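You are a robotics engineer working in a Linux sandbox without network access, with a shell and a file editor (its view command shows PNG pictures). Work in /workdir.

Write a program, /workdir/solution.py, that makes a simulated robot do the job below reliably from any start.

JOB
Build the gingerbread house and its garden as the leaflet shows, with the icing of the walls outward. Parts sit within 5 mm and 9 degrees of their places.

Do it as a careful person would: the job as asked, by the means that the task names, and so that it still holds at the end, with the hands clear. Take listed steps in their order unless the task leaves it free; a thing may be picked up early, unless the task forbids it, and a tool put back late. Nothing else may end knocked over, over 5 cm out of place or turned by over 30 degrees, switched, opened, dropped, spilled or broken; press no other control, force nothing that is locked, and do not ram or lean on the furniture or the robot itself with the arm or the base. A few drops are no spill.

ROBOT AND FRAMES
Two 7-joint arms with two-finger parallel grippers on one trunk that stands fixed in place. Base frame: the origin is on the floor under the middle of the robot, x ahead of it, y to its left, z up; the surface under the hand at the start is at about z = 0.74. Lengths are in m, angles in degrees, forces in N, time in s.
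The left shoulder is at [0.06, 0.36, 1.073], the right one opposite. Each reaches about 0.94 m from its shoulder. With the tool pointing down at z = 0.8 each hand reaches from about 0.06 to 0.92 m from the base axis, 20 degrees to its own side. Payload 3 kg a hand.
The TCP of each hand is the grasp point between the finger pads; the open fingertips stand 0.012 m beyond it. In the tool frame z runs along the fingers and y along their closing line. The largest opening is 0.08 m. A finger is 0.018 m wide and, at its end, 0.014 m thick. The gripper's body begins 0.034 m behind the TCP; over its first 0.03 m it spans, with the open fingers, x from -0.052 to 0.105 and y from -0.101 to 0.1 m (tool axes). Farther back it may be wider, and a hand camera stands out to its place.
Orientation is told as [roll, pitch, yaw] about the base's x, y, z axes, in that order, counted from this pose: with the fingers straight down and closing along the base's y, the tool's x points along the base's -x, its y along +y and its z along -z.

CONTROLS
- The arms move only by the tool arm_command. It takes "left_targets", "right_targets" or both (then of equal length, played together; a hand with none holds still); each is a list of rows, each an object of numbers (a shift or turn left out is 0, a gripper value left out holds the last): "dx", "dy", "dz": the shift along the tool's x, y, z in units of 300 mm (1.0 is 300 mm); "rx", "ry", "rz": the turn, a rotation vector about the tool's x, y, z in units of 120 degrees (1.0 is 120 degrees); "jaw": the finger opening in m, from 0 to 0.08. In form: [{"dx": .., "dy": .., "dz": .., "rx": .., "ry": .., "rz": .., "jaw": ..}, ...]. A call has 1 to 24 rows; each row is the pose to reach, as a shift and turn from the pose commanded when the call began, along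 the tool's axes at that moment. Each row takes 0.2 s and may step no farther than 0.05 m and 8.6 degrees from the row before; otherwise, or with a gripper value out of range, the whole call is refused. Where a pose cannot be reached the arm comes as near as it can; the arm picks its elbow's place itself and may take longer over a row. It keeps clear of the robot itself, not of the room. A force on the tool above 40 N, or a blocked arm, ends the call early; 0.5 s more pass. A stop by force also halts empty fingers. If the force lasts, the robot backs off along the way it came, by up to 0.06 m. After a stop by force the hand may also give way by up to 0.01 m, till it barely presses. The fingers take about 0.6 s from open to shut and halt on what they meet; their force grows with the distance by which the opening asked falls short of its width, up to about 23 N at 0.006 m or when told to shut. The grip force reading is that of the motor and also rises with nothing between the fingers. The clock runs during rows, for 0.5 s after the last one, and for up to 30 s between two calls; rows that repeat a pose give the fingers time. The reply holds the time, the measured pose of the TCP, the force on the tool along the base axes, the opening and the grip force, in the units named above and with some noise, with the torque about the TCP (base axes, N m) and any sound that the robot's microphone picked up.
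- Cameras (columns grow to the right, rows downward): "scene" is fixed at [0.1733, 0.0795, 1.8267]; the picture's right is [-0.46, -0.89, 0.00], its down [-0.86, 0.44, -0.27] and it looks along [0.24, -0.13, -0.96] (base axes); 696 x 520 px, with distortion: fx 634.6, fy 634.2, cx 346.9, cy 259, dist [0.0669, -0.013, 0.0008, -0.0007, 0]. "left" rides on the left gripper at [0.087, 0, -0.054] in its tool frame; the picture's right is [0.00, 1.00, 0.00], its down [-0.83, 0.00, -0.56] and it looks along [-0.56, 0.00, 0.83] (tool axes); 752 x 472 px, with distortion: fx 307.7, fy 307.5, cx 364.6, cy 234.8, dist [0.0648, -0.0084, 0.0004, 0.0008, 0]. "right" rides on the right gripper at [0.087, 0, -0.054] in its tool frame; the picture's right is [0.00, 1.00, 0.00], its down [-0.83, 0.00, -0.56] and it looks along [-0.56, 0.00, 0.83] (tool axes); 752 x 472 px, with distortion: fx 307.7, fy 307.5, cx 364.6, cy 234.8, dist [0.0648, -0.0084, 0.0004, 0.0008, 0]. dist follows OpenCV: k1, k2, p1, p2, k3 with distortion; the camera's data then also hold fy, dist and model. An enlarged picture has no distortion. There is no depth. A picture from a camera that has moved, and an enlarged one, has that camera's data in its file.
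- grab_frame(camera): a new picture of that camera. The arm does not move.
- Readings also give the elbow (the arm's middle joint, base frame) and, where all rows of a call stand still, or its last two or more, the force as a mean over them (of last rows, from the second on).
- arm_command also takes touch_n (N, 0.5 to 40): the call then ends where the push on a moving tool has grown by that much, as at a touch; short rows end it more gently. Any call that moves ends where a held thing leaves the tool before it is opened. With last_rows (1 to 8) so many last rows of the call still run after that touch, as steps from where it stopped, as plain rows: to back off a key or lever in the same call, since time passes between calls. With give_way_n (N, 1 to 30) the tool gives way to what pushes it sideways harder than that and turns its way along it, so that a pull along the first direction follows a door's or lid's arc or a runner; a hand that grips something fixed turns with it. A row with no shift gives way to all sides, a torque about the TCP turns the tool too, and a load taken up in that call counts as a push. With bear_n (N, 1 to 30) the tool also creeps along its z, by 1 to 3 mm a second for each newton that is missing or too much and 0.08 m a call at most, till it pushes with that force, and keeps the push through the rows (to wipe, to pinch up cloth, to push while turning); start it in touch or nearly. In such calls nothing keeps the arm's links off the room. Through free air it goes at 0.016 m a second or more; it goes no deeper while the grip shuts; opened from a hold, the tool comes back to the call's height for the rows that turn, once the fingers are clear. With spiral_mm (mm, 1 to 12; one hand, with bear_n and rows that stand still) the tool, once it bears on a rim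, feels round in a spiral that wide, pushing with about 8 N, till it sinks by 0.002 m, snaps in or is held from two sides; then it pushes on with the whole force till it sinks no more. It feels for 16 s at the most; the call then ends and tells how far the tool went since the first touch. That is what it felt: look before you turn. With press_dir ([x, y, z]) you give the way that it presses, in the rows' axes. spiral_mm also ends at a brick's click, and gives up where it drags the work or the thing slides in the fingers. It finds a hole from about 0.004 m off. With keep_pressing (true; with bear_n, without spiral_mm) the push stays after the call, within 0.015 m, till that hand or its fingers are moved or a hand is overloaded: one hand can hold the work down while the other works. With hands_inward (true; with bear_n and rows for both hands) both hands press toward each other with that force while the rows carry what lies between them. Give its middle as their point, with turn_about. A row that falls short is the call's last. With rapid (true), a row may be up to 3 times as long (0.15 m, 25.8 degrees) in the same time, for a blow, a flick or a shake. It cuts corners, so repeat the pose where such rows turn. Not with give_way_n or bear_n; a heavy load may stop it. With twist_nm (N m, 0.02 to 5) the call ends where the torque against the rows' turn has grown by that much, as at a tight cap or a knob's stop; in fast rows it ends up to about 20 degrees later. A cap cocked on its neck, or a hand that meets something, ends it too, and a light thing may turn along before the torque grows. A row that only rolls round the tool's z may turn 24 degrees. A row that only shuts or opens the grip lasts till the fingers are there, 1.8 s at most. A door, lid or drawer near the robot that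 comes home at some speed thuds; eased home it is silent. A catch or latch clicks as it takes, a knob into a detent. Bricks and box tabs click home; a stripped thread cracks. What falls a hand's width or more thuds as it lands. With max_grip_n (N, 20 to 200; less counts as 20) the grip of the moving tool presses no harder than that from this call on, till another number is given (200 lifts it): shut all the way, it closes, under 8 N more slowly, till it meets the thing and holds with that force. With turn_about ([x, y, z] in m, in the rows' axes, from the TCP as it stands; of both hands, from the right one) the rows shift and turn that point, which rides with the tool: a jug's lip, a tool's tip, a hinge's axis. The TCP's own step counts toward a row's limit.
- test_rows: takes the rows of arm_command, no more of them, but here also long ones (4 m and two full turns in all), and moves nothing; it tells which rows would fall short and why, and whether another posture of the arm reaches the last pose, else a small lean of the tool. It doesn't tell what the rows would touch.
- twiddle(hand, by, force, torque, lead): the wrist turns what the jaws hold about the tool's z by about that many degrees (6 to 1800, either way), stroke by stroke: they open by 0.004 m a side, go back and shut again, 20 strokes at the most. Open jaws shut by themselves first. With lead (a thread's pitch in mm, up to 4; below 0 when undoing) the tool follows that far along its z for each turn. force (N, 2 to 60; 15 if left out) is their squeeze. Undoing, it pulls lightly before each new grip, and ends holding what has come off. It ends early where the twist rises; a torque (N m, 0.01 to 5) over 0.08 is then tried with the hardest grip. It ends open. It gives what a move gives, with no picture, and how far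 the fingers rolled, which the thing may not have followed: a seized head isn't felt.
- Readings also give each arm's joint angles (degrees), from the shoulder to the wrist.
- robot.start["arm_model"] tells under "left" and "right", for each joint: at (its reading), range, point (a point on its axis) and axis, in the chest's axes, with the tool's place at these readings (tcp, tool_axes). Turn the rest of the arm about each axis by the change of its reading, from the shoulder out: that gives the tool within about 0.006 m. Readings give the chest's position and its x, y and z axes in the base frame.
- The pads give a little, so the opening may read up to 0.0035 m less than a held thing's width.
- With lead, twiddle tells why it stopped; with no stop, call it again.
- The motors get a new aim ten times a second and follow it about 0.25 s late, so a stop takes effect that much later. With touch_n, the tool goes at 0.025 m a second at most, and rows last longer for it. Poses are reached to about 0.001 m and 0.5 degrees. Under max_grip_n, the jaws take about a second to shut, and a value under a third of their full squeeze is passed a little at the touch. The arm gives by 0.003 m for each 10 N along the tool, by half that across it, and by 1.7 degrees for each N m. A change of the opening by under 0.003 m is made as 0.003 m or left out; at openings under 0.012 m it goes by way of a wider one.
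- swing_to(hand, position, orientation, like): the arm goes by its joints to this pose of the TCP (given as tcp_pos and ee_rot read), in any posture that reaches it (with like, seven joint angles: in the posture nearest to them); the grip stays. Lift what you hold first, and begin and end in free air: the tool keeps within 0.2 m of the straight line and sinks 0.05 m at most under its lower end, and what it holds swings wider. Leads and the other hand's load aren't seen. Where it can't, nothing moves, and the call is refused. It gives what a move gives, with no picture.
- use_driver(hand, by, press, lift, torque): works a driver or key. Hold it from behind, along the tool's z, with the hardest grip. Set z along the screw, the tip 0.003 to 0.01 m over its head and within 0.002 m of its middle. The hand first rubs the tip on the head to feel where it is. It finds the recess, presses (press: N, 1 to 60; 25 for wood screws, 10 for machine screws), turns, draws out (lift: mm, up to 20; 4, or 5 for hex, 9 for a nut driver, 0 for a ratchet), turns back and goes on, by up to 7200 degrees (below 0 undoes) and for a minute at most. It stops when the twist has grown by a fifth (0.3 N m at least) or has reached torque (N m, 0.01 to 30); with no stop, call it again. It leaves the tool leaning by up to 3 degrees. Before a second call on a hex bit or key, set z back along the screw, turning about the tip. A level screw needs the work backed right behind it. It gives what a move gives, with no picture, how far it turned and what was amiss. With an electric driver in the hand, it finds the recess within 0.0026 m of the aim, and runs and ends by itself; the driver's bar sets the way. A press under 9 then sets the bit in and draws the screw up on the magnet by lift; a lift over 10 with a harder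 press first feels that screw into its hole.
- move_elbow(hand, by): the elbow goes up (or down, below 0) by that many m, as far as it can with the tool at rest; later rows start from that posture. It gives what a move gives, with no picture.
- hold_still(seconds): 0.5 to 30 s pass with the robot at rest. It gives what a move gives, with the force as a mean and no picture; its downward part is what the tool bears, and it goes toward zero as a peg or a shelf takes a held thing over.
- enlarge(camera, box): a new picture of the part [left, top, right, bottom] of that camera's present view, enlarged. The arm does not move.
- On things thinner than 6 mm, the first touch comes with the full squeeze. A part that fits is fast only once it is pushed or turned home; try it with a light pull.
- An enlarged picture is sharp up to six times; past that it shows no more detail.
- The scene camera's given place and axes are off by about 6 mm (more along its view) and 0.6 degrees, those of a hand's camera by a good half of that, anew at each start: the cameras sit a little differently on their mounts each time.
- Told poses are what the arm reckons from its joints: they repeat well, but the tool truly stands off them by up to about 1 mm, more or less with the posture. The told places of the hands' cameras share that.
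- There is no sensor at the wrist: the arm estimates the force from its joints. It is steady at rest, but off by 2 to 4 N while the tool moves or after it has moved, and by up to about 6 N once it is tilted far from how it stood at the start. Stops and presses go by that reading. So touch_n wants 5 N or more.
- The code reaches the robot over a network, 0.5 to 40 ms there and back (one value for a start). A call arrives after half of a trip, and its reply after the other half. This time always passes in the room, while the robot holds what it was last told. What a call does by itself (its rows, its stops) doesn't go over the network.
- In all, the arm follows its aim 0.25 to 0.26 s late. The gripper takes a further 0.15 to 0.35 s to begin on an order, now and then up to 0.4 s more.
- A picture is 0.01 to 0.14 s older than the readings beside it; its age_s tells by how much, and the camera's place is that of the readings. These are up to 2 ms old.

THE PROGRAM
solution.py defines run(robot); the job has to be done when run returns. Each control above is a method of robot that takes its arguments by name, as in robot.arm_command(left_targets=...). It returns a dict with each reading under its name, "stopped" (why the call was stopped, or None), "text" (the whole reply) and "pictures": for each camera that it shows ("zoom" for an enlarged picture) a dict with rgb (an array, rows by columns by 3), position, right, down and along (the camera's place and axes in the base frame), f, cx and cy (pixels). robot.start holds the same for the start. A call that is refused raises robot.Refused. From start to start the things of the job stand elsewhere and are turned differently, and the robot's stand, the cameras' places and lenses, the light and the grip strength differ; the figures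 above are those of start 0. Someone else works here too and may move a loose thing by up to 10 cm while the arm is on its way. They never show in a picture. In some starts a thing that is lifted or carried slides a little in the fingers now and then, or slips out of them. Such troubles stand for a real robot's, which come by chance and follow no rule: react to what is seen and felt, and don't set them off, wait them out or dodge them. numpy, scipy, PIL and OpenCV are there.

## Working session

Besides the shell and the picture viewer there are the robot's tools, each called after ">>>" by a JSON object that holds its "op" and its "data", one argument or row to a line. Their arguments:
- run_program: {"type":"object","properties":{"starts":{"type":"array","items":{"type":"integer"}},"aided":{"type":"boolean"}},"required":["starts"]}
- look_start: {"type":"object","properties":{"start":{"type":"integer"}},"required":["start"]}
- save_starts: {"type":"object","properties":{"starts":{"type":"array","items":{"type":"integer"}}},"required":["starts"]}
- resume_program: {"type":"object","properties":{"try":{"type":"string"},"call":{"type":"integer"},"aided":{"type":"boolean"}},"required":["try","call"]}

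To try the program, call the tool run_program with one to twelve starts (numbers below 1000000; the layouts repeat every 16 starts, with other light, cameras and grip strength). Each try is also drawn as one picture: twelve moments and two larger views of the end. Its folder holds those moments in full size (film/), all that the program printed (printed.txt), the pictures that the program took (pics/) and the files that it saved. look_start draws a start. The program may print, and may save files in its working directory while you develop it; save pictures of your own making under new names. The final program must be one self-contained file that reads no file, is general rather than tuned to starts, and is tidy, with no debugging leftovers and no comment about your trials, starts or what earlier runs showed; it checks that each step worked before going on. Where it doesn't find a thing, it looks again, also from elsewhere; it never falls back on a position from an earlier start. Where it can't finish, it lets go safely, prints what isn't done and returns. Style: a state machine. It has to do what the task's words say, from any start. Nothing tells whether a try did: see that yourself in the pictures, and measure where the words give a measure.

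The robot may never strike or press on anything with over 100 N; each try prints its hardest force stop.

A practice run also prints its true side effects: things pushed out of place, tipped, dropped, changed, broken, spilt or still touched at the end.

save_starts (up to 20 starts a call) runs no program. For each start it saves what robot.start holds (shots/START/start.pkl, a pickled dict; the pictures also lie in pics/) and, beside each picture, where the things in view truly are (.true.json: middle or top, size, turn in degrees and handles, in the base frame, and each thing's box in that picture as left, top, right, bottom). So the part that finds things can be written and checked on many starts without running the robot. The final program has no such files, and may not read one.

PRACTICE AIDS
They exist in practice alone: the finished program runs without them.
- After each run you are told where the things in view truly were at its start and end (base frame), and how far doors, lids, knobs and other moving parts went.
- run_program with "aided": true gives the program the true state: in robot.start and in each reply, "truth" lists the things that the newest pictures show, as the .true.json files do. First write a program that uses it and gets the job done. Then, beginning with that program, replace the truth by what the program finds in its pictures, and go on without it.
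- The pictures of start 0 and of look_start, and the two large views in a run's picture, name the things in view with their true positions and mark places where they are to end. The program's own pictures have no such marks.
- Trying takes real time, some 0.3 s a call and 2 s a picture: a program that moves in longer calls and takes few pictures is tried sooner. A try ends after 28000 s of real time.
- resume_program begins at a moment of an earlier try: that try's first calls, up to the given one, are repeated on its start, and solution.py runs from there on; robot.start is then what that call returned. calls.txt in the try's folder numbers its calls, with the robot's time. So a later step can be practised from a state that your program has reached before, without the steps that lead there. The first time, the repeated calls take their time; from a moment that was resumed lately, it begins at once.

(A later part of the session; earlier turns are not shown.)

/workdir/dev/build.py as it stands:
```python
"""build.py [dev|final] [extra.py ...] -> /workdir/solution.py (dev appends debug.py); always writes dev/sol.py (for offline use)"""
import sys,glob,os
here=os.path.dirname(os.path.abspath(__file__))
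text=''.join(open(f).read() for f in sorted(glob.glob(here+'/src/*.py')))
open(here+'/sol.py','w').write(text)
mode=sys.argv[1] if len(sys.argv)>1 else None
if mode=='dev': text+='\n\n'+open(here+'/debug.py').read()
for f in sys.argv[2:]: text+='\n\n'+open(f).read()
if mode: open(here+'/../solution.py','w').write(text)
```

View /workdir/pics/a.png

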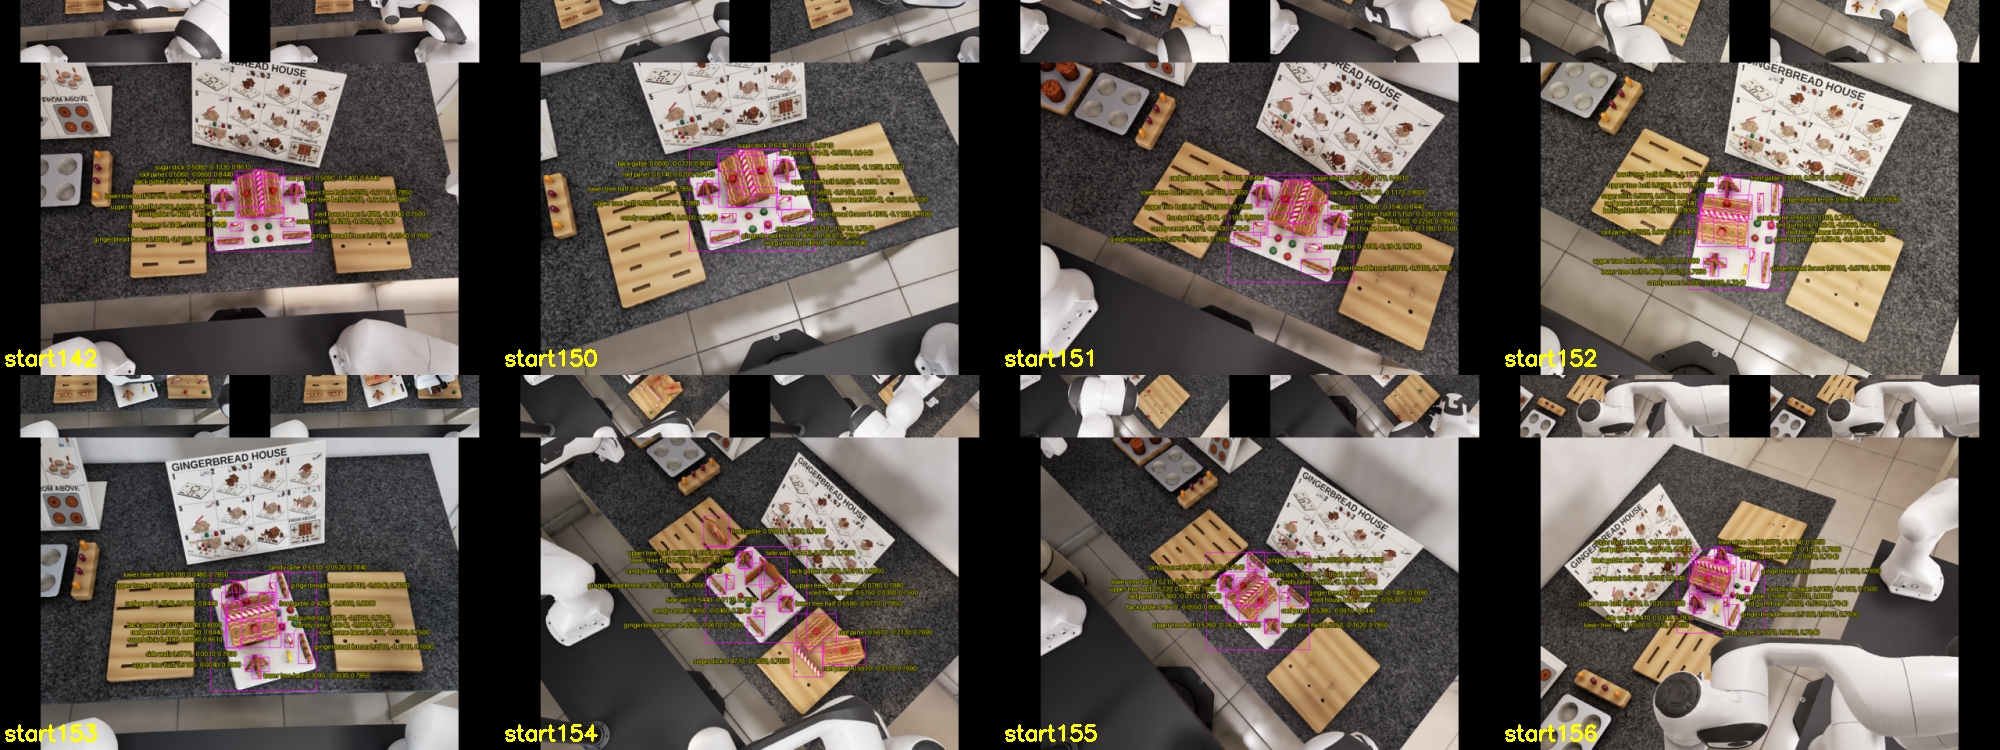

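```bash
cd /workdir; python dev/build.py final; awk 'length>124' solution.py | wc -l; grep -n "slid(" solution.py; python -c "import solution"; cp solution.py dev/final_071.py; rm -rf dev/src_bak17; cp -r dev/src dev/src_bak17; df -h /workdir | tail -1
```

```text
0
/dev/vda        252G   18G   64G  22% /
```

>>> {"op": "run_program", "data": {
  "starts": [157,158,159,160,161,162,163,164,165,170]
}}

```text
start 157: the program ran to its end; ended at 1232 s after 782 calls; force stops 0; side effects: none; picture: runs/071_start157/film.png
truly, at the start (base frame, m): iced house base middle [0.565, 0.08, 0.75], turned -90.0 degrees; back gable middle [0.648, 0.416, 0.798], turned -96.0 degrees; front gable middle [0.584, 0.338, 0.798], turned -96.0 degrees; side wall middle [0.539, 0.438, 0.781], turned -96.0 degrees; side wall middle [0.529, 0.332, 0.781], turned -96.0 degrees; lower tree half middle [0.485, 0.443, 0.783], turned -96.0 degrees; gingerbread fence middle [0.43, 0.449, 0.767], turned -96.0 degrees; lower tree half middle [0.474, 0.338, 0.783], turned -96.0 degrees; gingerbread fence middle [0.419, 0.344, 0.767], turned -96.0 degrees; upper tree half middle [0.636, 0.304, 0.782], turned -96.0 degrees; roof panel middle [0.597, -0.147, 0.769], turned 90.0 degrees; candy cane middle [0.459, -0.154, 0.782], turned -92.0 degrees; upper tree half middle [0.596, 0.449, 0.782], turned -96.0 degrees; roof panel middle [0.614, -0.295, 0.769], turned 0.0 degrees; candy cane middle [0.455, -0.29, 0.782], turned -92.0 degrees; sugar stick middle [0.505, -0.222, 0.765], turned -92.0 degrees
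truly, at the end (base frame, m): iced house base middle [0.565, 0.08, 0.75], turned -90.0 degrees; back gable middle [0.641, 0.08, 0.8], turned 90.0 degrees; front gable middle [0.549, 0.08, 0.8], turned -90.0 degrees; side wall middle [0.595, 0.122, 0.783], turned 180.0 degrees; lower tree half middle [0.609, 0.188, 0.785], turned 90.0 degrees; gingerbread fence middle [0.475, 0.178, 0.769], turned -90.0 degrees; lower tree half middle [0.609, -0.028, 0.785], turned -90.0 degrees; gingerbread fence middle [0.475, -0.018, 0.769], turned -90.0 degrees; upper tree half middle [0.608, -0.028, 0.798], turned -180.0 degrees; roof panel middle [0.595, 0.117, 0.844], turned 90.0 degrees; candy cane middle [0.513, 0.004, 0.784], turned -90.0 degrees; upper tree half middle [0.61, 0.188, 0.798], turned 0.0 degrees; roof panel middle [0.595, 0.044, 0.844], turned 90.0 degrees; candy cane middle [0.513, 0.156, 0.784], turned 90.0 degrees; sugar stick middle [0.594, 0.08, 0.861], turned 180.0 degrees; red gumdrop middle [0.513, 0.101, 0.764], turned -42.0 degrees

start 158: the program ran to its end; ended at 1740 s after 1135 calls; force stops 0; side effects: none; picture: runs/071_start158/film.png
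truly, at the start (base frame, m): iced house base middle [0.478, -0.104, 0.75], turned -88.0 degrees; back gable middle [0.555, 0.217, 0.798], turned -90.0 degrees; front gable middle [0.5, 0.133, 0.798], turned -90.0 degrees; side wall middle [0.445, 0.228, 0.781], turned -90.0 degrees; side wall middle [0.445, 0.122, 0.781], turned -90.0 degrees; lower tree half middle [0.39, 0.228, 0.783], turned -90.0 degrees; gingerbread fence middle [0.335, 0.228, 0.767], turned -90.0 degrees; lower tree half middle [0.39, 0.122, 0.783], turned -90.0 degrees; gingerbread fence middle [0.335, 0.122, 0.767], turned -90.0 degrees; upper tree half middle [0.555, 0.105, 0.782], turned -90.0 degrees; roof panel middle [0.491, -0.369, 0.769], turned -89.0 degrees; candy cane middle [0.353, -0.357, 0.782], turned -89.0 degrees; upper tree half middle [0.5, 0.245, 0.782], turned -90.0 degrees; roof panel middle [0.577, -0.481, 0.767], turned -97.0 degrees; candy cane middle [0.355, -0.493, 0.782], turned -89.0 degrees; sugar stick middle [0.402, -0.423, 0.765], turned -89.0 degrees
truly, at the end (base frame, m): iced house base middle [0.477, -0.104, 0.75], turned -88.0 degrees; back gable middle [0.553, -0.102, 0.8], turned 92.0 degrees; front gable middle [0.461, -0.105, 0.8], turned -88.0 degrees; side wall middle [0.506, -0.062, 0.783], turned -178.0 degrees; side wall middle [0.508, -0.145, 0.783], turned 2.0 degrees; lower tree half middle [0.518, 0.004, 0.785], turned -88.0 degrees; gingerbread fence middle [0.384, -0.009, 0.769], turned -88.0 degrees; lower tree half middle [0.525, -0.21, 0.785], turned -88.0 degrees; gingerbread fence middle [0.39, -0.204, 0.769], turned -88.0 degrees; upper tree half middle [0.524, -0.211, 0.798], turned -178.0 degrees; roof panel middle [0.508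, -0.14, 0.844], turned -88.0 degrees; candy cane middle [0.428, -0.182, 0.784], turned -88.0 degrees; upper tree half middle [0.518, 0.004, 0.798], turned -177.0 degrees; roof panel middle [0.506, -0.067, 0.844], turned -88.0 degrees; candy cane middle [0.423, -0.03, 0.784], turned 92.0 degrees; sugar stick middle [0.508, -0.103, 0.861], turned -178.0 degrees
lollipop, seat: the part was held up 13 mm over its place
lollipop, seat: the part was held up 13 mm over its place
lollipop, seat: the part was held up 12 mm over its place
lollipop, seat: the part slipped out of the fingers
lollipop, seat: the part was held up 11 mm over its place
lollipop, seat: the part was held up 14 mm over its place
lollipop, seat: the part was held up 13 mm over its place
lollipop: no longer in its place
lollipop, verify: the part does not sit in its place
lollipop, verify: the part does not sit in its place

start 159: the program ran to its end; ended at 1349 s after 830 calls; force stops 0; side effects: none; picture: runs/071_start159/film.png
truly, at the start (base frame, m): iced house base middle [0.533, 0.035, 0.75], turned -95.0 degrees; back gable middle [0.599, 0.363, 0.798], turned -92.0 degrees; front gable middle [0.541, 0.281, 0.798], turned -92.0 degrees; side wall middle [0.489, 0.377, 0.781], turned -92.0 degrees; side wall middle [0.486, 0.271, 0.781], turned -92.0 degrees; lower tree half middle [0.434, 0.379, 0.783], turned -92.0 degrees; gingerbread fence middle [0.379, 0.381, 0.767], turned -92.0 degrees; lower tree half middle [0.431, 0.273, 0.783], turned -92.0 degrees; gingerbread fence middle [0.376, 0.275, 0.767], turned -92.0 degrees; upper tree half middle [0.596, 0.251, 0.782], turned -92.0 degrees; roof panel middle [0.571, -0.234, 0.769], turned -95.0 degrees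; candy cane middle [0.434, -0.207, 0.782], turned -95.0 degrees; upper tree half middle [0.545, 0.393, 0.782], turned -92.0 degrees; roof panel middle [0.561, -0.338, 0.769], turned -95.0 degrees; candy cane middle [0.422, -0.343, 0.782], turned -95.0 degrees; sugar stick middle [0.476, -0.278, 0.765], turned -95.0 degrees
truly, at the end (base frame, m): iced house base middle [0.533, 0.035, 0.75], turned -95.0 degrees; back gable middle [0.609, 0.03, 0.8], turned 85.0 degrees; front gable middle [0.517, 0.037, 0.8], turned -95.0 degrees; side wall middle [0.566, 0.075, 0.783], turned 175.0 degrees; lower tree half middle [0.585, 0.139, 0.785], turned 85.0 degrees; gingerbread fence middle [0.451, 0.14, 0.769], turned -94.0 degrees; lower tree half middle [0.568, -0.076, 0.785], turned -94.0 degrees; gingerbread fence middle [0.435, -0.055, 0.769], turned -95.0 degrees; upper tree half middle [0.568, -0.076, 0.798], turned 176.0 degrees; roof panel middle [0.566, 0.07, 0.844], turned -95.0 degrees; candy cane middle [0.475, -0.036, 0.784], turned -96.0 degrees; upper tree half middle [0.584, 0.14, 0.798], turned -5.0 degrees; roof panel middle [0.559, -0.003, 0.844], turned -95.0 degrees; candy cane middle [0.487, 0.115, 0.784], turned 85.0 degrees; sugar stick middle [0.563, 0.033, 0.861], turned -5.0 degrees; red gumdrop middle [0.442, 0.022, 0.764], turned 142.0 degrees

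start 160: the program ran to its end; ended at 1303 s after 794 calls; force stops 0; side effects: none; picture: runs/071_start160/film.png
truly, at the start (base frame, m): iced house base middle [0.47, -0.006, 0.75], turned -88.0 degrees; back gable middle [0.596, 0.32, 0.798], turned -90.0 degrees; front gable middle [0.54, 0.237, 0.798], turned -90.0 degrees; side wall middle [0.486, 0.332, 0.781], turned -90.0 degrees; side wall middle [0.485, 0.226, 0.781], turned -90.0 degrees; lower tree half middle [0.431, 0.333, 0.783], turned -90.0 degrees; gingerbread fence middle [0.376, 0.333, 0.767], turned -90.0 degrees; lower tree half middle [0.43, 0.227, 0.783], turned -90.0 degrees; gingerbread fence middle [0.375, 0.227, 0.767], turned -90.0 degrees; upper tree half middle [0.595, 0.208, 0.782], turned -90.0 degrees; roof panel middle [0.567, -0.263, 0.769], turned -90.0 degrees; candy cane middle [0.429, -0.248, 0.782], turned -90.0 degrees; upper tree half middle [0.541, 0.349, 0.782], turned -90.0 degrees; roof panel middle [0.599, -0.389, 0.769], turned 169.0 degrees; candy cane middle [0.429, -0.384, 0.782], turned -90.0 degrees; sugar stick middle [0.47, -0.175, 0.747], turned 4.0 degrees
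truly, at the end (base frame, m): iced house base middle [0.47, -0.006, 0.75], turned -88.0 degrees; back gable middle [0.546, -0.002, 0.8], turned 93.0 degrees; front gable middle [0.454, -0.006, 0.8], turned -88.0 degrees; side wall middle [0.498, 0.038, 0.783], turned -177.0 degrees; side wall middle [0.501, -0.047, 0.783], turned 3.0 degrees; lower tree half middle [0.509, 0.104, 0.785], turned 93.0 degrees; gingerbread fence middle [0.376, 0.089, 0.769], turned -88.0 degrees; lower tree half middle [0.519, -0.111, 0.785], turned -87.0 degrees; gingerbread fence middle [0.384, -0.107, 0.769], turned -88.0 degrees; upper tree half middle [0.509, 0.104, 0.798], turned 3.0 degrees; roof panel middle [0.501, -0.041, 0.844], turned -87.0 degrees; candy cane middle [0.421, -0.083, 0.784], turned -87.0 degrees; upper tree half middle [0.519, -0.111, 0.798], turned -177.0 degrees; roof panel middle [0.498, 0.032, 0.844], turned -87.0 degrees; candy cane middle [0.415, 0.068, 0.784], turned 91.0 degrees; sugar stick middle [0.501, -0.004, 0.861], turned 3.0 degrees
lollipop: no longer in its place

start 161: the program ran to its end; ended at 1708 s after 1071 calls; force stops 0; side effects: none; picture: runs/071_start161/film.png
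truly, at the start (base frame, m): iced house base middle [0.439, 0.036, 0.75], turned -96.0 degrees; back gable middle [0.555, 0.367, 0.798], turned -90.0 degrees; front gable middle [0.5, 0.283, 0.798], turned -90.0 degrees; side wall middle [0.445, 0.378, 0.781], turned -90.0 degrees; side wall middle [0.445, 0.272, 0.781], turned -90.0 degrees; lower tree half middle [0.39, 0.378, 0.783], turned -90.0 degrees; gingerbread fence middle [0.335, 0.378, 0.767], turned -90.0 degrees; lower tree half middle [0.39, 0.272, 0.783], turned -90.0 degrees; gingerbread fence middle [0.335, 0.272, 0.767], turned -90.0 degrees; upper tree half middle [0.555, 0.255, 0.782], turned -90.0 degrees; roof panel middle [0.52, -0.216, 0.769], turned -110.0 degrees; candy cane middle [0.371, -0.204, 0.782], turned -92.0 degrees; upper tree half middle [0.5, 0.395, 0.782], turned -90.0 degrees; roof panel middle [0.505, -0.326, 0.769], turned -92.0 degrees; candy cane middle [0.367, -0.34, 0.782], turned -91.0 degrees; sugar stick middle [0.417, -0.272, 0.765], turned -92.0 degrees
truly, at the end (base frame, m): iced house base middle [0.439, 0.036, 0.75], turned -96.0 degrees; back gable middle [0.514, 0.028, 0.8], turned 84.0 degrees; front gable middle [0.423, 0.038, 0.8], turned -96.0 degrees; side wall middle [0.473, 0.075, 0.783], turned 174.0 degrees; side wall middle [0.464, -0.009, 0.783], turned -6.0 degrees; lower tree half middle [0.493, 0.139, 0.785], turned -96.0 degrees; gingerbread fence middle [0.359, 0.142, 0.769], turned -96.0 degrees; lower tree half middle [0.472, -0.076, 0.785], turned -96.0 degrees; gingerbread fence middle [0.34, -0.052, 0.769], turned -96.0 degrees; upper tree half middle [0.493, 0.138, 0.798], turned -6.0 degrees; roof panel middle [0.473, 0.069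, 0.844], turned -96.0 degrees; candy cane middle [0.395, 0.116, 0.784], turned 84.0 degrees; upper tree half middle [0.471, -0.076, 0.798], turned 174.0 degrees; roof panel middle [0.465, -0.004, 0.844], turned -96.0 degrees; candy cane middle [0.379, -0.034, 0.784], turned -97.0 degrees; sugar stick middle [0.469, 0.033, 0.861], turned 174.0 degrees
lollipop, verify: the part does not sit in its place
lollipop: no longer in its place
lollipop: no longer in its place

start 162: the program ran to its end; ended at 1576 s after 973 calls; force stops 0; side effects: none; picture: runs/071_start162/film.png
truly, at the start (base frame, m): iced house base middle [0.565, -0.07, 0.75], turned -90.0 degrees; back gable middle [0.667, 0.257, 0.798], turned -92.0 degrees; front gable middle [0.609, 0.175, 0.798], turned -92.0 degrees; side wall middle [0.557, 0.271, 0.781], turned -92.0 degrees; side wall middle [0.554, 0.166, 0.781], turned -92.0 degrees; lower tree half middle [0.502, 0.273, 0.783], turned -92.0 degrees; gingerbread fence middle [0.447, 0.275, 0.767], turned -92.0 degrees; lower tree half middle [0.499, 0.167, 0.783], turned -92.0 degrees; gingerbread fence middle [0.444, 0.169, 0.767], turned -92.0 degrees; upper tree half middle [0.663, 0.145, 0.782], turned -92.0 degrees; roof panel middle [0.61, -0.32, 0.769], turned -91.0 degrees; candy cane middle [0.472, -0.303, 0.782], turned -91.0 degrees; upper tree half middle [0.612, 0.287, 0.782], turned -92.0 degrees; roof panel middle [0.608, -0.424, 0.769], turned -91.0 degrees; candy cane middle [0.469, -0.439, 0.782], turned -91.0 degrees; sugar stick middle [0.519, -0.37, 0.765], turned -91.0 degrees
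truly, at the end (base frame, m): iced house base middle [0.565, -0.07, 0.75], turned -90.0 degrees; back gable middle [0.641, -0.069, 0.8], turned 90.0 degrees; front gable middle [0.548, -0.069, 0.8], turned -90.0 degrees; side wall middle [0.594, -0.027, 0.783], turned -180.0 degrees; side wall middle [0.594, -0.111, 0.783], turned 0.0 degrees; lower tree half middle [0.608, 0.038, 0.785], turned -90.0 degrees; gingerbread fence middle [0.474, 0.028, 0.769], turned -90.0 degrees; lower tree half middle [0.609, -0.177, 0.785], turned -90.0 degrees; gingerbread fence middle [0.475, -0.168, 0.769], turned -90.0 degrees; upper tree half middle [0.608, -0.177, 0.798], turned -180.0 degrees; roof panel middle [0.594, -0.033, 0.844], turned -90.0 degrees; candy cane middle [0.514, -0.146, 0.784], turned -85.0 degrees; upper tree half middle [0.607, 0.038, 0.798], turned 180.0 degrees; roof panel middle [0.594, -0.106, 0.844], turned -90.0 degrees; candy cane middle [0.512, 0.006, 0.784], turned 91.0 degrees; sugar stick middle [0.594, -0.069, 0.861], turned -180.0 degrees
side wall, seat: the part was held up 8 mm over its place
side wall, seat: the part was held up 7 mm over its place
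lollipop, verify: the part does not sit in its place

start 163: the program ran to its end; ended at 1391 s after 852 calls; force stops 0; side effects: none; picture: runs/071_start163/film.png
truly, at the start (base frame, m): iced house base middle [0.483, -0.002, 0.75], turned -90.0 degrees; back gable middle [0.555, 0.317, 0.798], turned -90.0 degrees; front gable middle [0.5, 0.233, 0.798], turned -90.0 degrees; side wall middle [0.445, 0.328, 0.781], turned -90.0 degrees; side wall middle [0.445, 0.222, 0.781], turned -90.0 degrees; lower tree half middle [0.39, 0.328, 0.783], turned -90.0 degrees; gingerbread fence middle [0.335, 0.328, 0.767], turned -90.0 degrees; lower tree half middle [0.39, 0.222, 0.783], turned -90.0 degrees; gingerbread fence middle [0.335, 0.222, 0.767], turned -90.0 degrees; upper tree half middle [0.555, 0.205, 0.782], turned -90.0 degrees; roof panel middle [0.529, -0.273, 0.769], turned -92.0 degrees; candy cane middle [0.392, -0.255, 0.782], turned -92.0 degrees; upper tree half middle [0.5, 0.345, 0.782], turned -90.0 degrees; roof panel middle [0.565, -0.396, 0.769], turned -95.0 degrees; candy cane middle [0.388, -0.391, 0.782], turned -91.0 degrees; sugar stick middle [0.438, -0.322, 0.765], turned -92.0 degrees
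truly, at the end (base frame, m): iced house base middle [0.483, -0.002, 0.75], turned -90.0 degrees; back gable middle [0.559, -0.002, 0.8], turned 90.0 degrees; front gable middle [0.467, -0.002, 0.8], turned -90.0 degrees; side wall middle [0.513, 0.04, 0.783], turned -179.0 degrees; lower tree half middle [0.526, 0.106, 0.785], turned 90.0 degrees; gingerbread fence middle [0.393, 0.094, 0.769], turned -90.0 degrees; lower tree half middle [0.528, -0.11, 0.785], turned -90.0 degrees; gingerbread fence middle [0.393, -0.101, 0.769], turned -89.0 degrees; upper tree half middle [0.527, -0.11, 0.798], turned -180.0 degrees; roof panel middle [0.513, -0.039, 0.844], turned -90.0 degrees; candy cane middle [0.432, -0.078, 0.784], turned -89.0 degrees; upper tree half middle [0.526, 0.106, 0.798], turned -179.0 degrees; roof panel middle [0.513, 0.035, 0.844], turned -90.0 degrees; candy cane middle [0.431, 0.073, 0.784], turned 90.0 degrees; sugar stick middle [0.514, -0.002, 0.861], turned 0.0 degrees; red gumdrop middle [0.394, -0.024, 0.764], turned 174.0 degrees
fence, seat: the part was held up 10 mm over its place
lollipop: no longer in its place

start 164: the program ran to its end; ended at 1207 s after 751 calls; force stops 0; side effects: none; picture: runs/071_start164/film.png
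truly, at the start (base frame, m): iced house base middle [0.487, 0.037, 0.75], turned -94.0 degrees; back gable middle [0.555, 0.367, 0.798], turned -90.0 degrees; front gable middle [0.5, 0.283, 0.798], turned -90.0 degrees; side wall middle [0.445, 0.378, 0.781], turned -90.0 degrees; side wall middle [0.445, 0.272, 0.781], turned -90.0 degrees; lower tree half middle [0.39, 0.378, 0.783], turned -90.0 degrees; gingerbread fence middle [0.335, 0.378, 0.767], turned -90.0 degrees; lower tree half middle [0.39, 0.272, 0.783], turned -90.0 degrees; gingerbread fence middle [0.335, 0.272, 0.767], turned -90.0 degrees; upper tree half middle [0.555, 0.255, 0.782], turned -90.0 degrees; roof panel middle [0.517, -0.213, 0.769], turned -90.0 degrees; candy cane middle [0.379, -0.198, 0.782], turned -90.0 degrees; upper tree half middle [0.5, 0.395, 0.782], turned -90.0 degrees; roof panel middle [0.581, -0.334, 0.769], turned 12.0 degrees; candy cane middle [0.379, -0.334, 0.782], turned -90.0 degrees; sugar stick middle [0.427, -0.265, 0.765], turned -90.0 degrees
truly, at the end (base frame, m): iced house base middle [0.487, 0.037, 0.75], turned -94.0 degrees; back gable middle [0.563, 0.031, 0.8], turned 86.0 degrees; front gable middle [0.471, 0.038, 0.8], turned -94.0 degrees; side wall middle [0.514, -0.007, 0.783], turned -4.0 degrees; gingerbread fence middle [0.404, 0.141, 0.769], turned -94.0 degrees; lower tree half middle [0.523, -0.073, 0.785], turned -94.0 degrees; gingerbread fence middle [0.39, -0.054, 0.769], turned -94.0 degrees; upper tree half middle [0.522, -0.074, 0.798], turned 175.0 degrees; roof panel middle [0.514, -0.002, 0.844], turned 86.0 degrees; candy cane middle [0.43, -0.035, 0.784], turned -95.0 degrees; upper tree half middle [0.538,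 0.142, 0.798], turned -4.0 degrees; roof panel middle [0.52, 0.071, 0.844], turned 86.0 degrees; candy cane middle [0.441, 0.116, 0.784], turned 86.0 degrees; sugar stick middle [0.517, 0.035, 0.861], turned -4.0 degrees; red gumdrop middle [0.396, 0.023, 0.764], turned -98.0 degrees; green gumdrop middle [0.399, 0.065, 0.764], turned -107.0 degrees
roof panel, carry: the right hand was held up

start 165: the program ran to its end; ended at 1396 s after 847 calls; force stops 0; side effects: none; picture: runs/071_start165/film.png
truly, at the start (base frame, m): iced house base middle [0.42, 0.025, 0.75], turned 178.0 degrees; back gable middle [0.552, 0.348, 0.798], turned -97.0 degrees; front gable middle [0.487, 0.272, 0.798], turned -97.0 degrees; side wall middle [0.444, 0.373, 0.781], turned -97.0 degrees; side wall middle [0.431, 0.268, 0.781], turned -97.0 degrees; lower tree half middle [0.39, 0.381, 0.783], turned -97.0 degrees; gingerbread fence middle [0.335, 0.388, 0.767], turned -97.0 degrees; lower tree half middle [0.376, 0.275, 0.783], turned -97.0 degrees; gingerbread fence middle [0.322, 0.283, 0.767], turned -97.0 degrees; upper tree half middle [0.538, 0.237, 0.782], turned -97.0 degrees; roof panel middle [0.535, -0.164, 0.769], turned -85.0 degrees; candy cane middle [0.379, -0.198, 0.782], turned -90.0 degrees; upper tree half middle [0.501, 0.383, 0.782], turned -97.0 degrees; roof panel middle [0.54, -0.317, 0.769], turned 28.0 degrees; candy cane middle [0.379, -0.334, 0.782], turned -90.0 degrees; sugar stick middle [0.316, -0.112, 0.747], turned -31.0 degrees
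truly, at the end (base frame, m): iced house base middle [0.42, 0.025, 0.75], turned 178.0 degrees; back gable middle [0.417, -0.051, 0.8], turned -2.0 degrees; front gable middle [0.42, 0.042, 0.8], turned 178.0 degrees; side wall middle [0.462, -0.006, 0.783], turned 88.0 degrees; side wall middle [0.377, -0.003, 0.783], turned -92.0 degrees; lower tree half middle [0.31, -0.015, 0.785], turned -2.0 degrees; gingerbread fence middle [0.521, 0.111, 0.769], turned 178.0 degrees; lower tree half middle [0.526, -0.023, 0.785], turned -2.0 degrees; gingerbread fence middle [0.326, 0.119, 0.769], turned 178.0 degrees; upper tree half middle [0.311, -0.016, 0.798], turned -92.0 degrees; roof panel middle [0.455, -0.006, 0.844], turned 178.0 degrees; candy cane middle [0.498, 0.074, 0.784], turned -3.0 degrees; upper tree half middle [0.527, -0.023, 0.798], turned -92.0 degrees; roof panel middle [0.382, -0.003, 0.844], turned 178.0 degrees; candy cane middle [0.346, 0.079, 0.784], turned 179.0 degrees; sugar stick middle [0.419, -0.005, 0.861], turned 88.0 degrees
lollipop, verify: the part does not sit in its place

start 170: the program ran to its end; ended at 1952 s after 1140 calls; force stops 1, the hardest at 40 N; side effects: none; picture: runs/071_start170/film.png
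truly, at the start (base frame, m): iced house base middle [0.515, 0.03, 0.75], turned -90.0 degrees; back gable middle [0.605, 0.367, 0.798], turned -90.0 degrees; front gable middle [0.55, 0.283, 0.798], turned -90.0 degrees; side wall middle [0.495, 0.378, 0.781], turned -90.0 degrees; side wall middle [0.495, 0.272, 0.781], turned -90.0 degrees; lower tree half middle [0.44, 0.378, 0.783], turned -90.0 degrees; gingerbread fence middle [0.385, 0.378, 0.767], turned -90.0 degrees; lower tree half middle [0.44, 0.272, 0.783], turned -90.0 degrees; gingerbread fence middle [0.385, 0.272, 0.767], turned -90.0 degrees; upper tree half middle [0.605, 0.255, 0.782], turned -90.0 degrees; roof panel middle [0.567, -0.213, 0.769], turned -90.0 degrees; candy cane middle [0.429, -0.198, 0.782], turned -90.0 degrees; upper tree half middle [0.55, 0.395, 0.782], turned -90.0 degrees; roof panel middle [0.585, -0.322, 0.769], turned -123.0 degrees; candy cane middle [0.429, -0.334, 0.782], turned -90.0 degrees; sugar stick middle [0.477, -0.265, 0.765], turned -90.0 degrees
truly, at the end (base frame, m): iced house base middle [0.515, 0.03, 0.75], turned -90.0 degrees; back gable middle [0.59, 0.03, 0.8], turned 90.0 degrees; front gable middle [0.499, 0.031, 0.8], turned -90.0 degrees; side wall middle [0.545, 0.072, 0.783], turned -180.0 degrees; side wall middle [0.544, -0.012, 0.783], turned 0.0 degrees; lower tree half middle [0.558, 0.138, 0.785], turned 90.0 degrees; gingerbread fence middle [0.425, 0.128, 0.769], turned -90.0 degrees; lower tree half middle [0.559, -0.078, 0.785], turned -90.0 degrees; gingerbread fence middle [0.426, -0.068, 0.769], turned -90.0 degrees; upper tree half middle [0.558, -0.078, 0.798], turned -180.0 degrees; roof panel middle [0.544,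 -0.006, 0.844], turned -90.0 degrees; candy cane middle [0.463, -0.045, 0.784], turned -91.0 degrees; upper tree half middle [0.557, 0.139, 0.798], turned 0.0 degrees; roof panel middle [0.545, 0.067, 0.844], turned -90.0 degrees; candy cane middle [0.463, 0.106, 0.784], turned 91.0 degrees; sugar stick middle [0.546, 0.031, 0.861], turned 0.0 degrees
lollipop: no longer in its place
lollipop, verify: the part does not sit in its place
```

```bash
cd /workdir && cmp solution.py dev/final_071.py && echo same && wc solution.py && cat dev/ends.py && ls runs | tail -15
```

```text
same
  2682  17852 146801 solution.py
"""ends.py RUN: the last inspection picture of every start"""
import sys,glob,cv2,os,numpy as np,json
ims=[]
for d in sorted(glob.glob(f'/workdir/runs/{sys.argv[1]}_start*'),key=lambda s:int(s.split('start')[-1])):
    im=cv2.imread(d+'/film.png')
    if im is None: continue
    im=im[520:1000,int(sys.argv[2])*640:int(sys.argv[2])*640+640] if len(sys.argv)>2 else im
    im=cv2.resize(im,(500,375),interpolation=cv2.INTER_AREA); cv2.putText(im,d.split('_')[-1],(4,365),0,.7,(0,255,255),2); ims.append(im)
while len(ims)%4: ims.append(0*ims[0])
cv2.imwrite('/workdir/pics/a.png',np.vstack([np.hstack(ims[i:i+4]) for i in range(0,len(ims),4)]))
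070_start152
070_start153
070_start154
070_start155
070_start156
071_start157
071_start158
071_start159
071_start160
071_start161
071_start162
071_start163
071_start164
071_start165
071_start170
```

```bash
cd /workdir && python dev/ends.py 071 0 && cat dev/lastpics.py && ls runs/071_start170 && cat runs/071_start170/printed.txt
```

```text
import cv2,glob,sys,numpy as np,os
d=glob.glob(f'/workdir/runs/*{sys.argv[1]}')[-1]; n=int(sys.argv[2])
fs=sorted(glob.glob(d+'/pics/*.png'),key=lambda g:int(os.path.basename(g).split('_')[0]))[-n:]
ims=[cv2.putText(cv2.resize(cv2.imread(f),(500,314)),os.path.basename(f),(4,16),0,.55,(0,255,255),2) for f in fs]
while len(ims)%3: ims.append(0*ims[0])
cv2.imwrite('/workdir/pics/a.png',np.vstack([np.hstack(ims[i:i+3]) for i in range(0,len(ims),3)]))
calls.txt
film
film.png
pics
printed.txt
solution.py
lollipop: no longer in its place
lollipop, verify: the part does not sit in its place
```

View /workdir/pics/a.png

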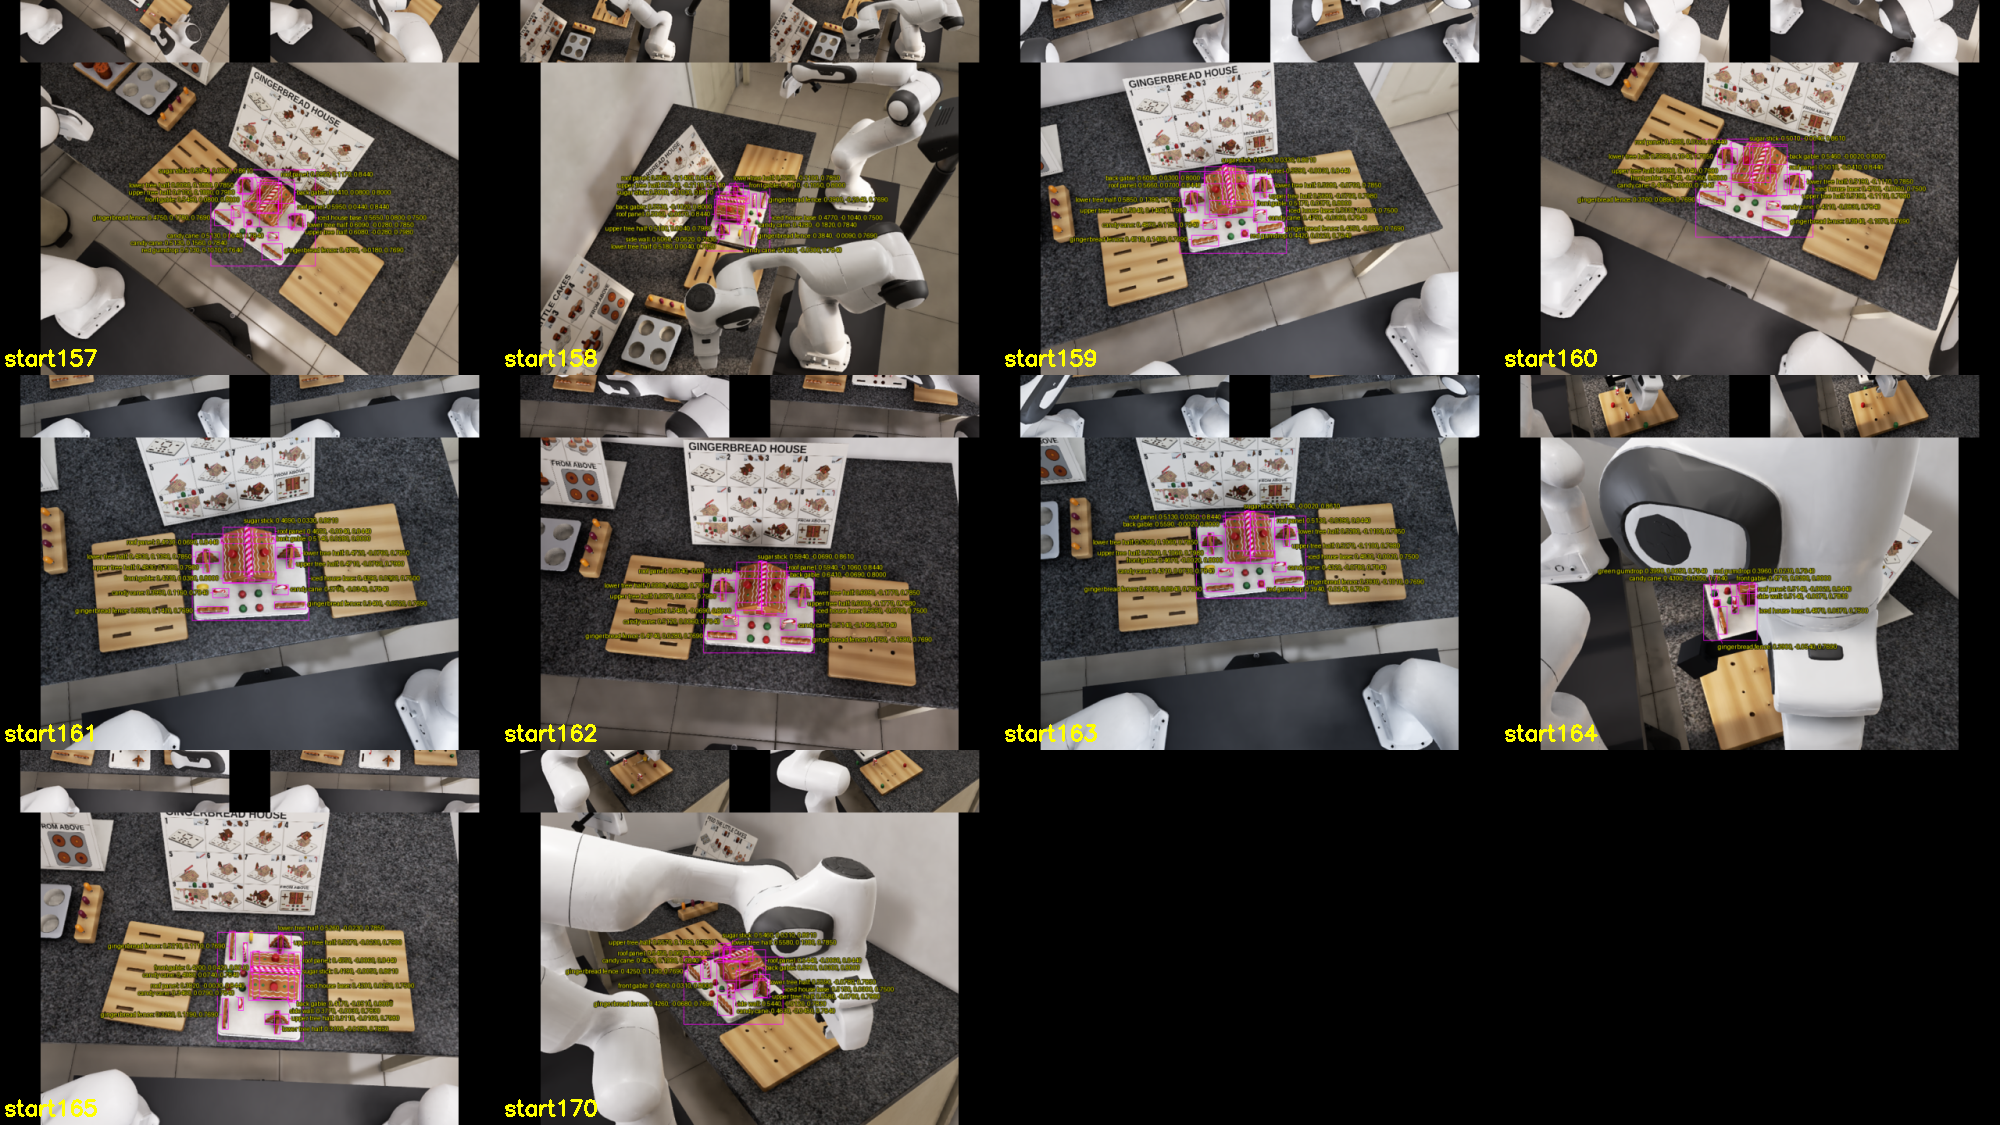

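```bash
cd /workdir && for s in 157 158 159 160 161 162 163 164 165 170; do echo "== $s"; ls runs/071_start$s/pics/*.png | sort -t/ -k4 -n | tail -8 | xargs -n1 basename | tr '\n' ' '; echo; tail -1 runs/071_start$s/calls.txt | cut -c1-200; done; grep -n -i "stop" runs/071_start170/calls.txt | head
```

```text
== 157
806_zoom.png 815_left.png 820_left.png 825_left.png 829_left.png 832_left.png 835_left.png 838_left.png 
782 1231.7 s swing_to
== 158
1167_zoom.png 1171_zoom.png 1176_left.png 1183_left.png 1186_left.png 1189_left.png 1193_left.png 1196_left.png 
1135 1740.0 s swing_to
== 159
854_zoom.png 864_left.png 868_left.png 873_left.png 877_left.png 880_left.png 883_left.png 886_left.png 
830 1348.9 s swing_to
== 160
818_zoom.png 823_zoom.png 828_left.png 835_left.png 839_left.png 842_left.png 845_left.png 848_left.png 
794 1303.0 s swing_to
== 161
1102_zoom.png 1106_zoom.png 1111_left.png 1118_left.png 1122_left.png 1126_left.png 1129_left.png 1132_left.png 
1071 1708.1 s swing_to
== 162
1005_left.png 1010_left.png 1014_zoom.png 1017_zoom.png 1020_left.png 1024_left.png 1028_left.png 1031_left.png 
973 1575.9 s swing_to
== 163
882_left.png 889_left.png 892_left.png 895_left.png 898_left.png 901_left.png 904_zoom.png 907_zoom.png 
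852 1391.3 s swing_to
== 164
769_zoom.png 779_right.png 783_right.png 788_right.png 794_left.png 798_left.png 801_left.png 804_left.png 
751 1206.8 s swing_to
== 165
878_left.png 883_left.png 887_left.png 890_left.png 895_left.png 898_left.png 901_zoom.png 904_zoom.png 
847 1396.3 s swing_to
== 170
1175_left.png 1182_left.png 1186_zoom.png 1191_zoom.png 1194_left.png 1197_left.png 1200_left.png 1203_left.png 
1140 1951.5 s swing_to
```

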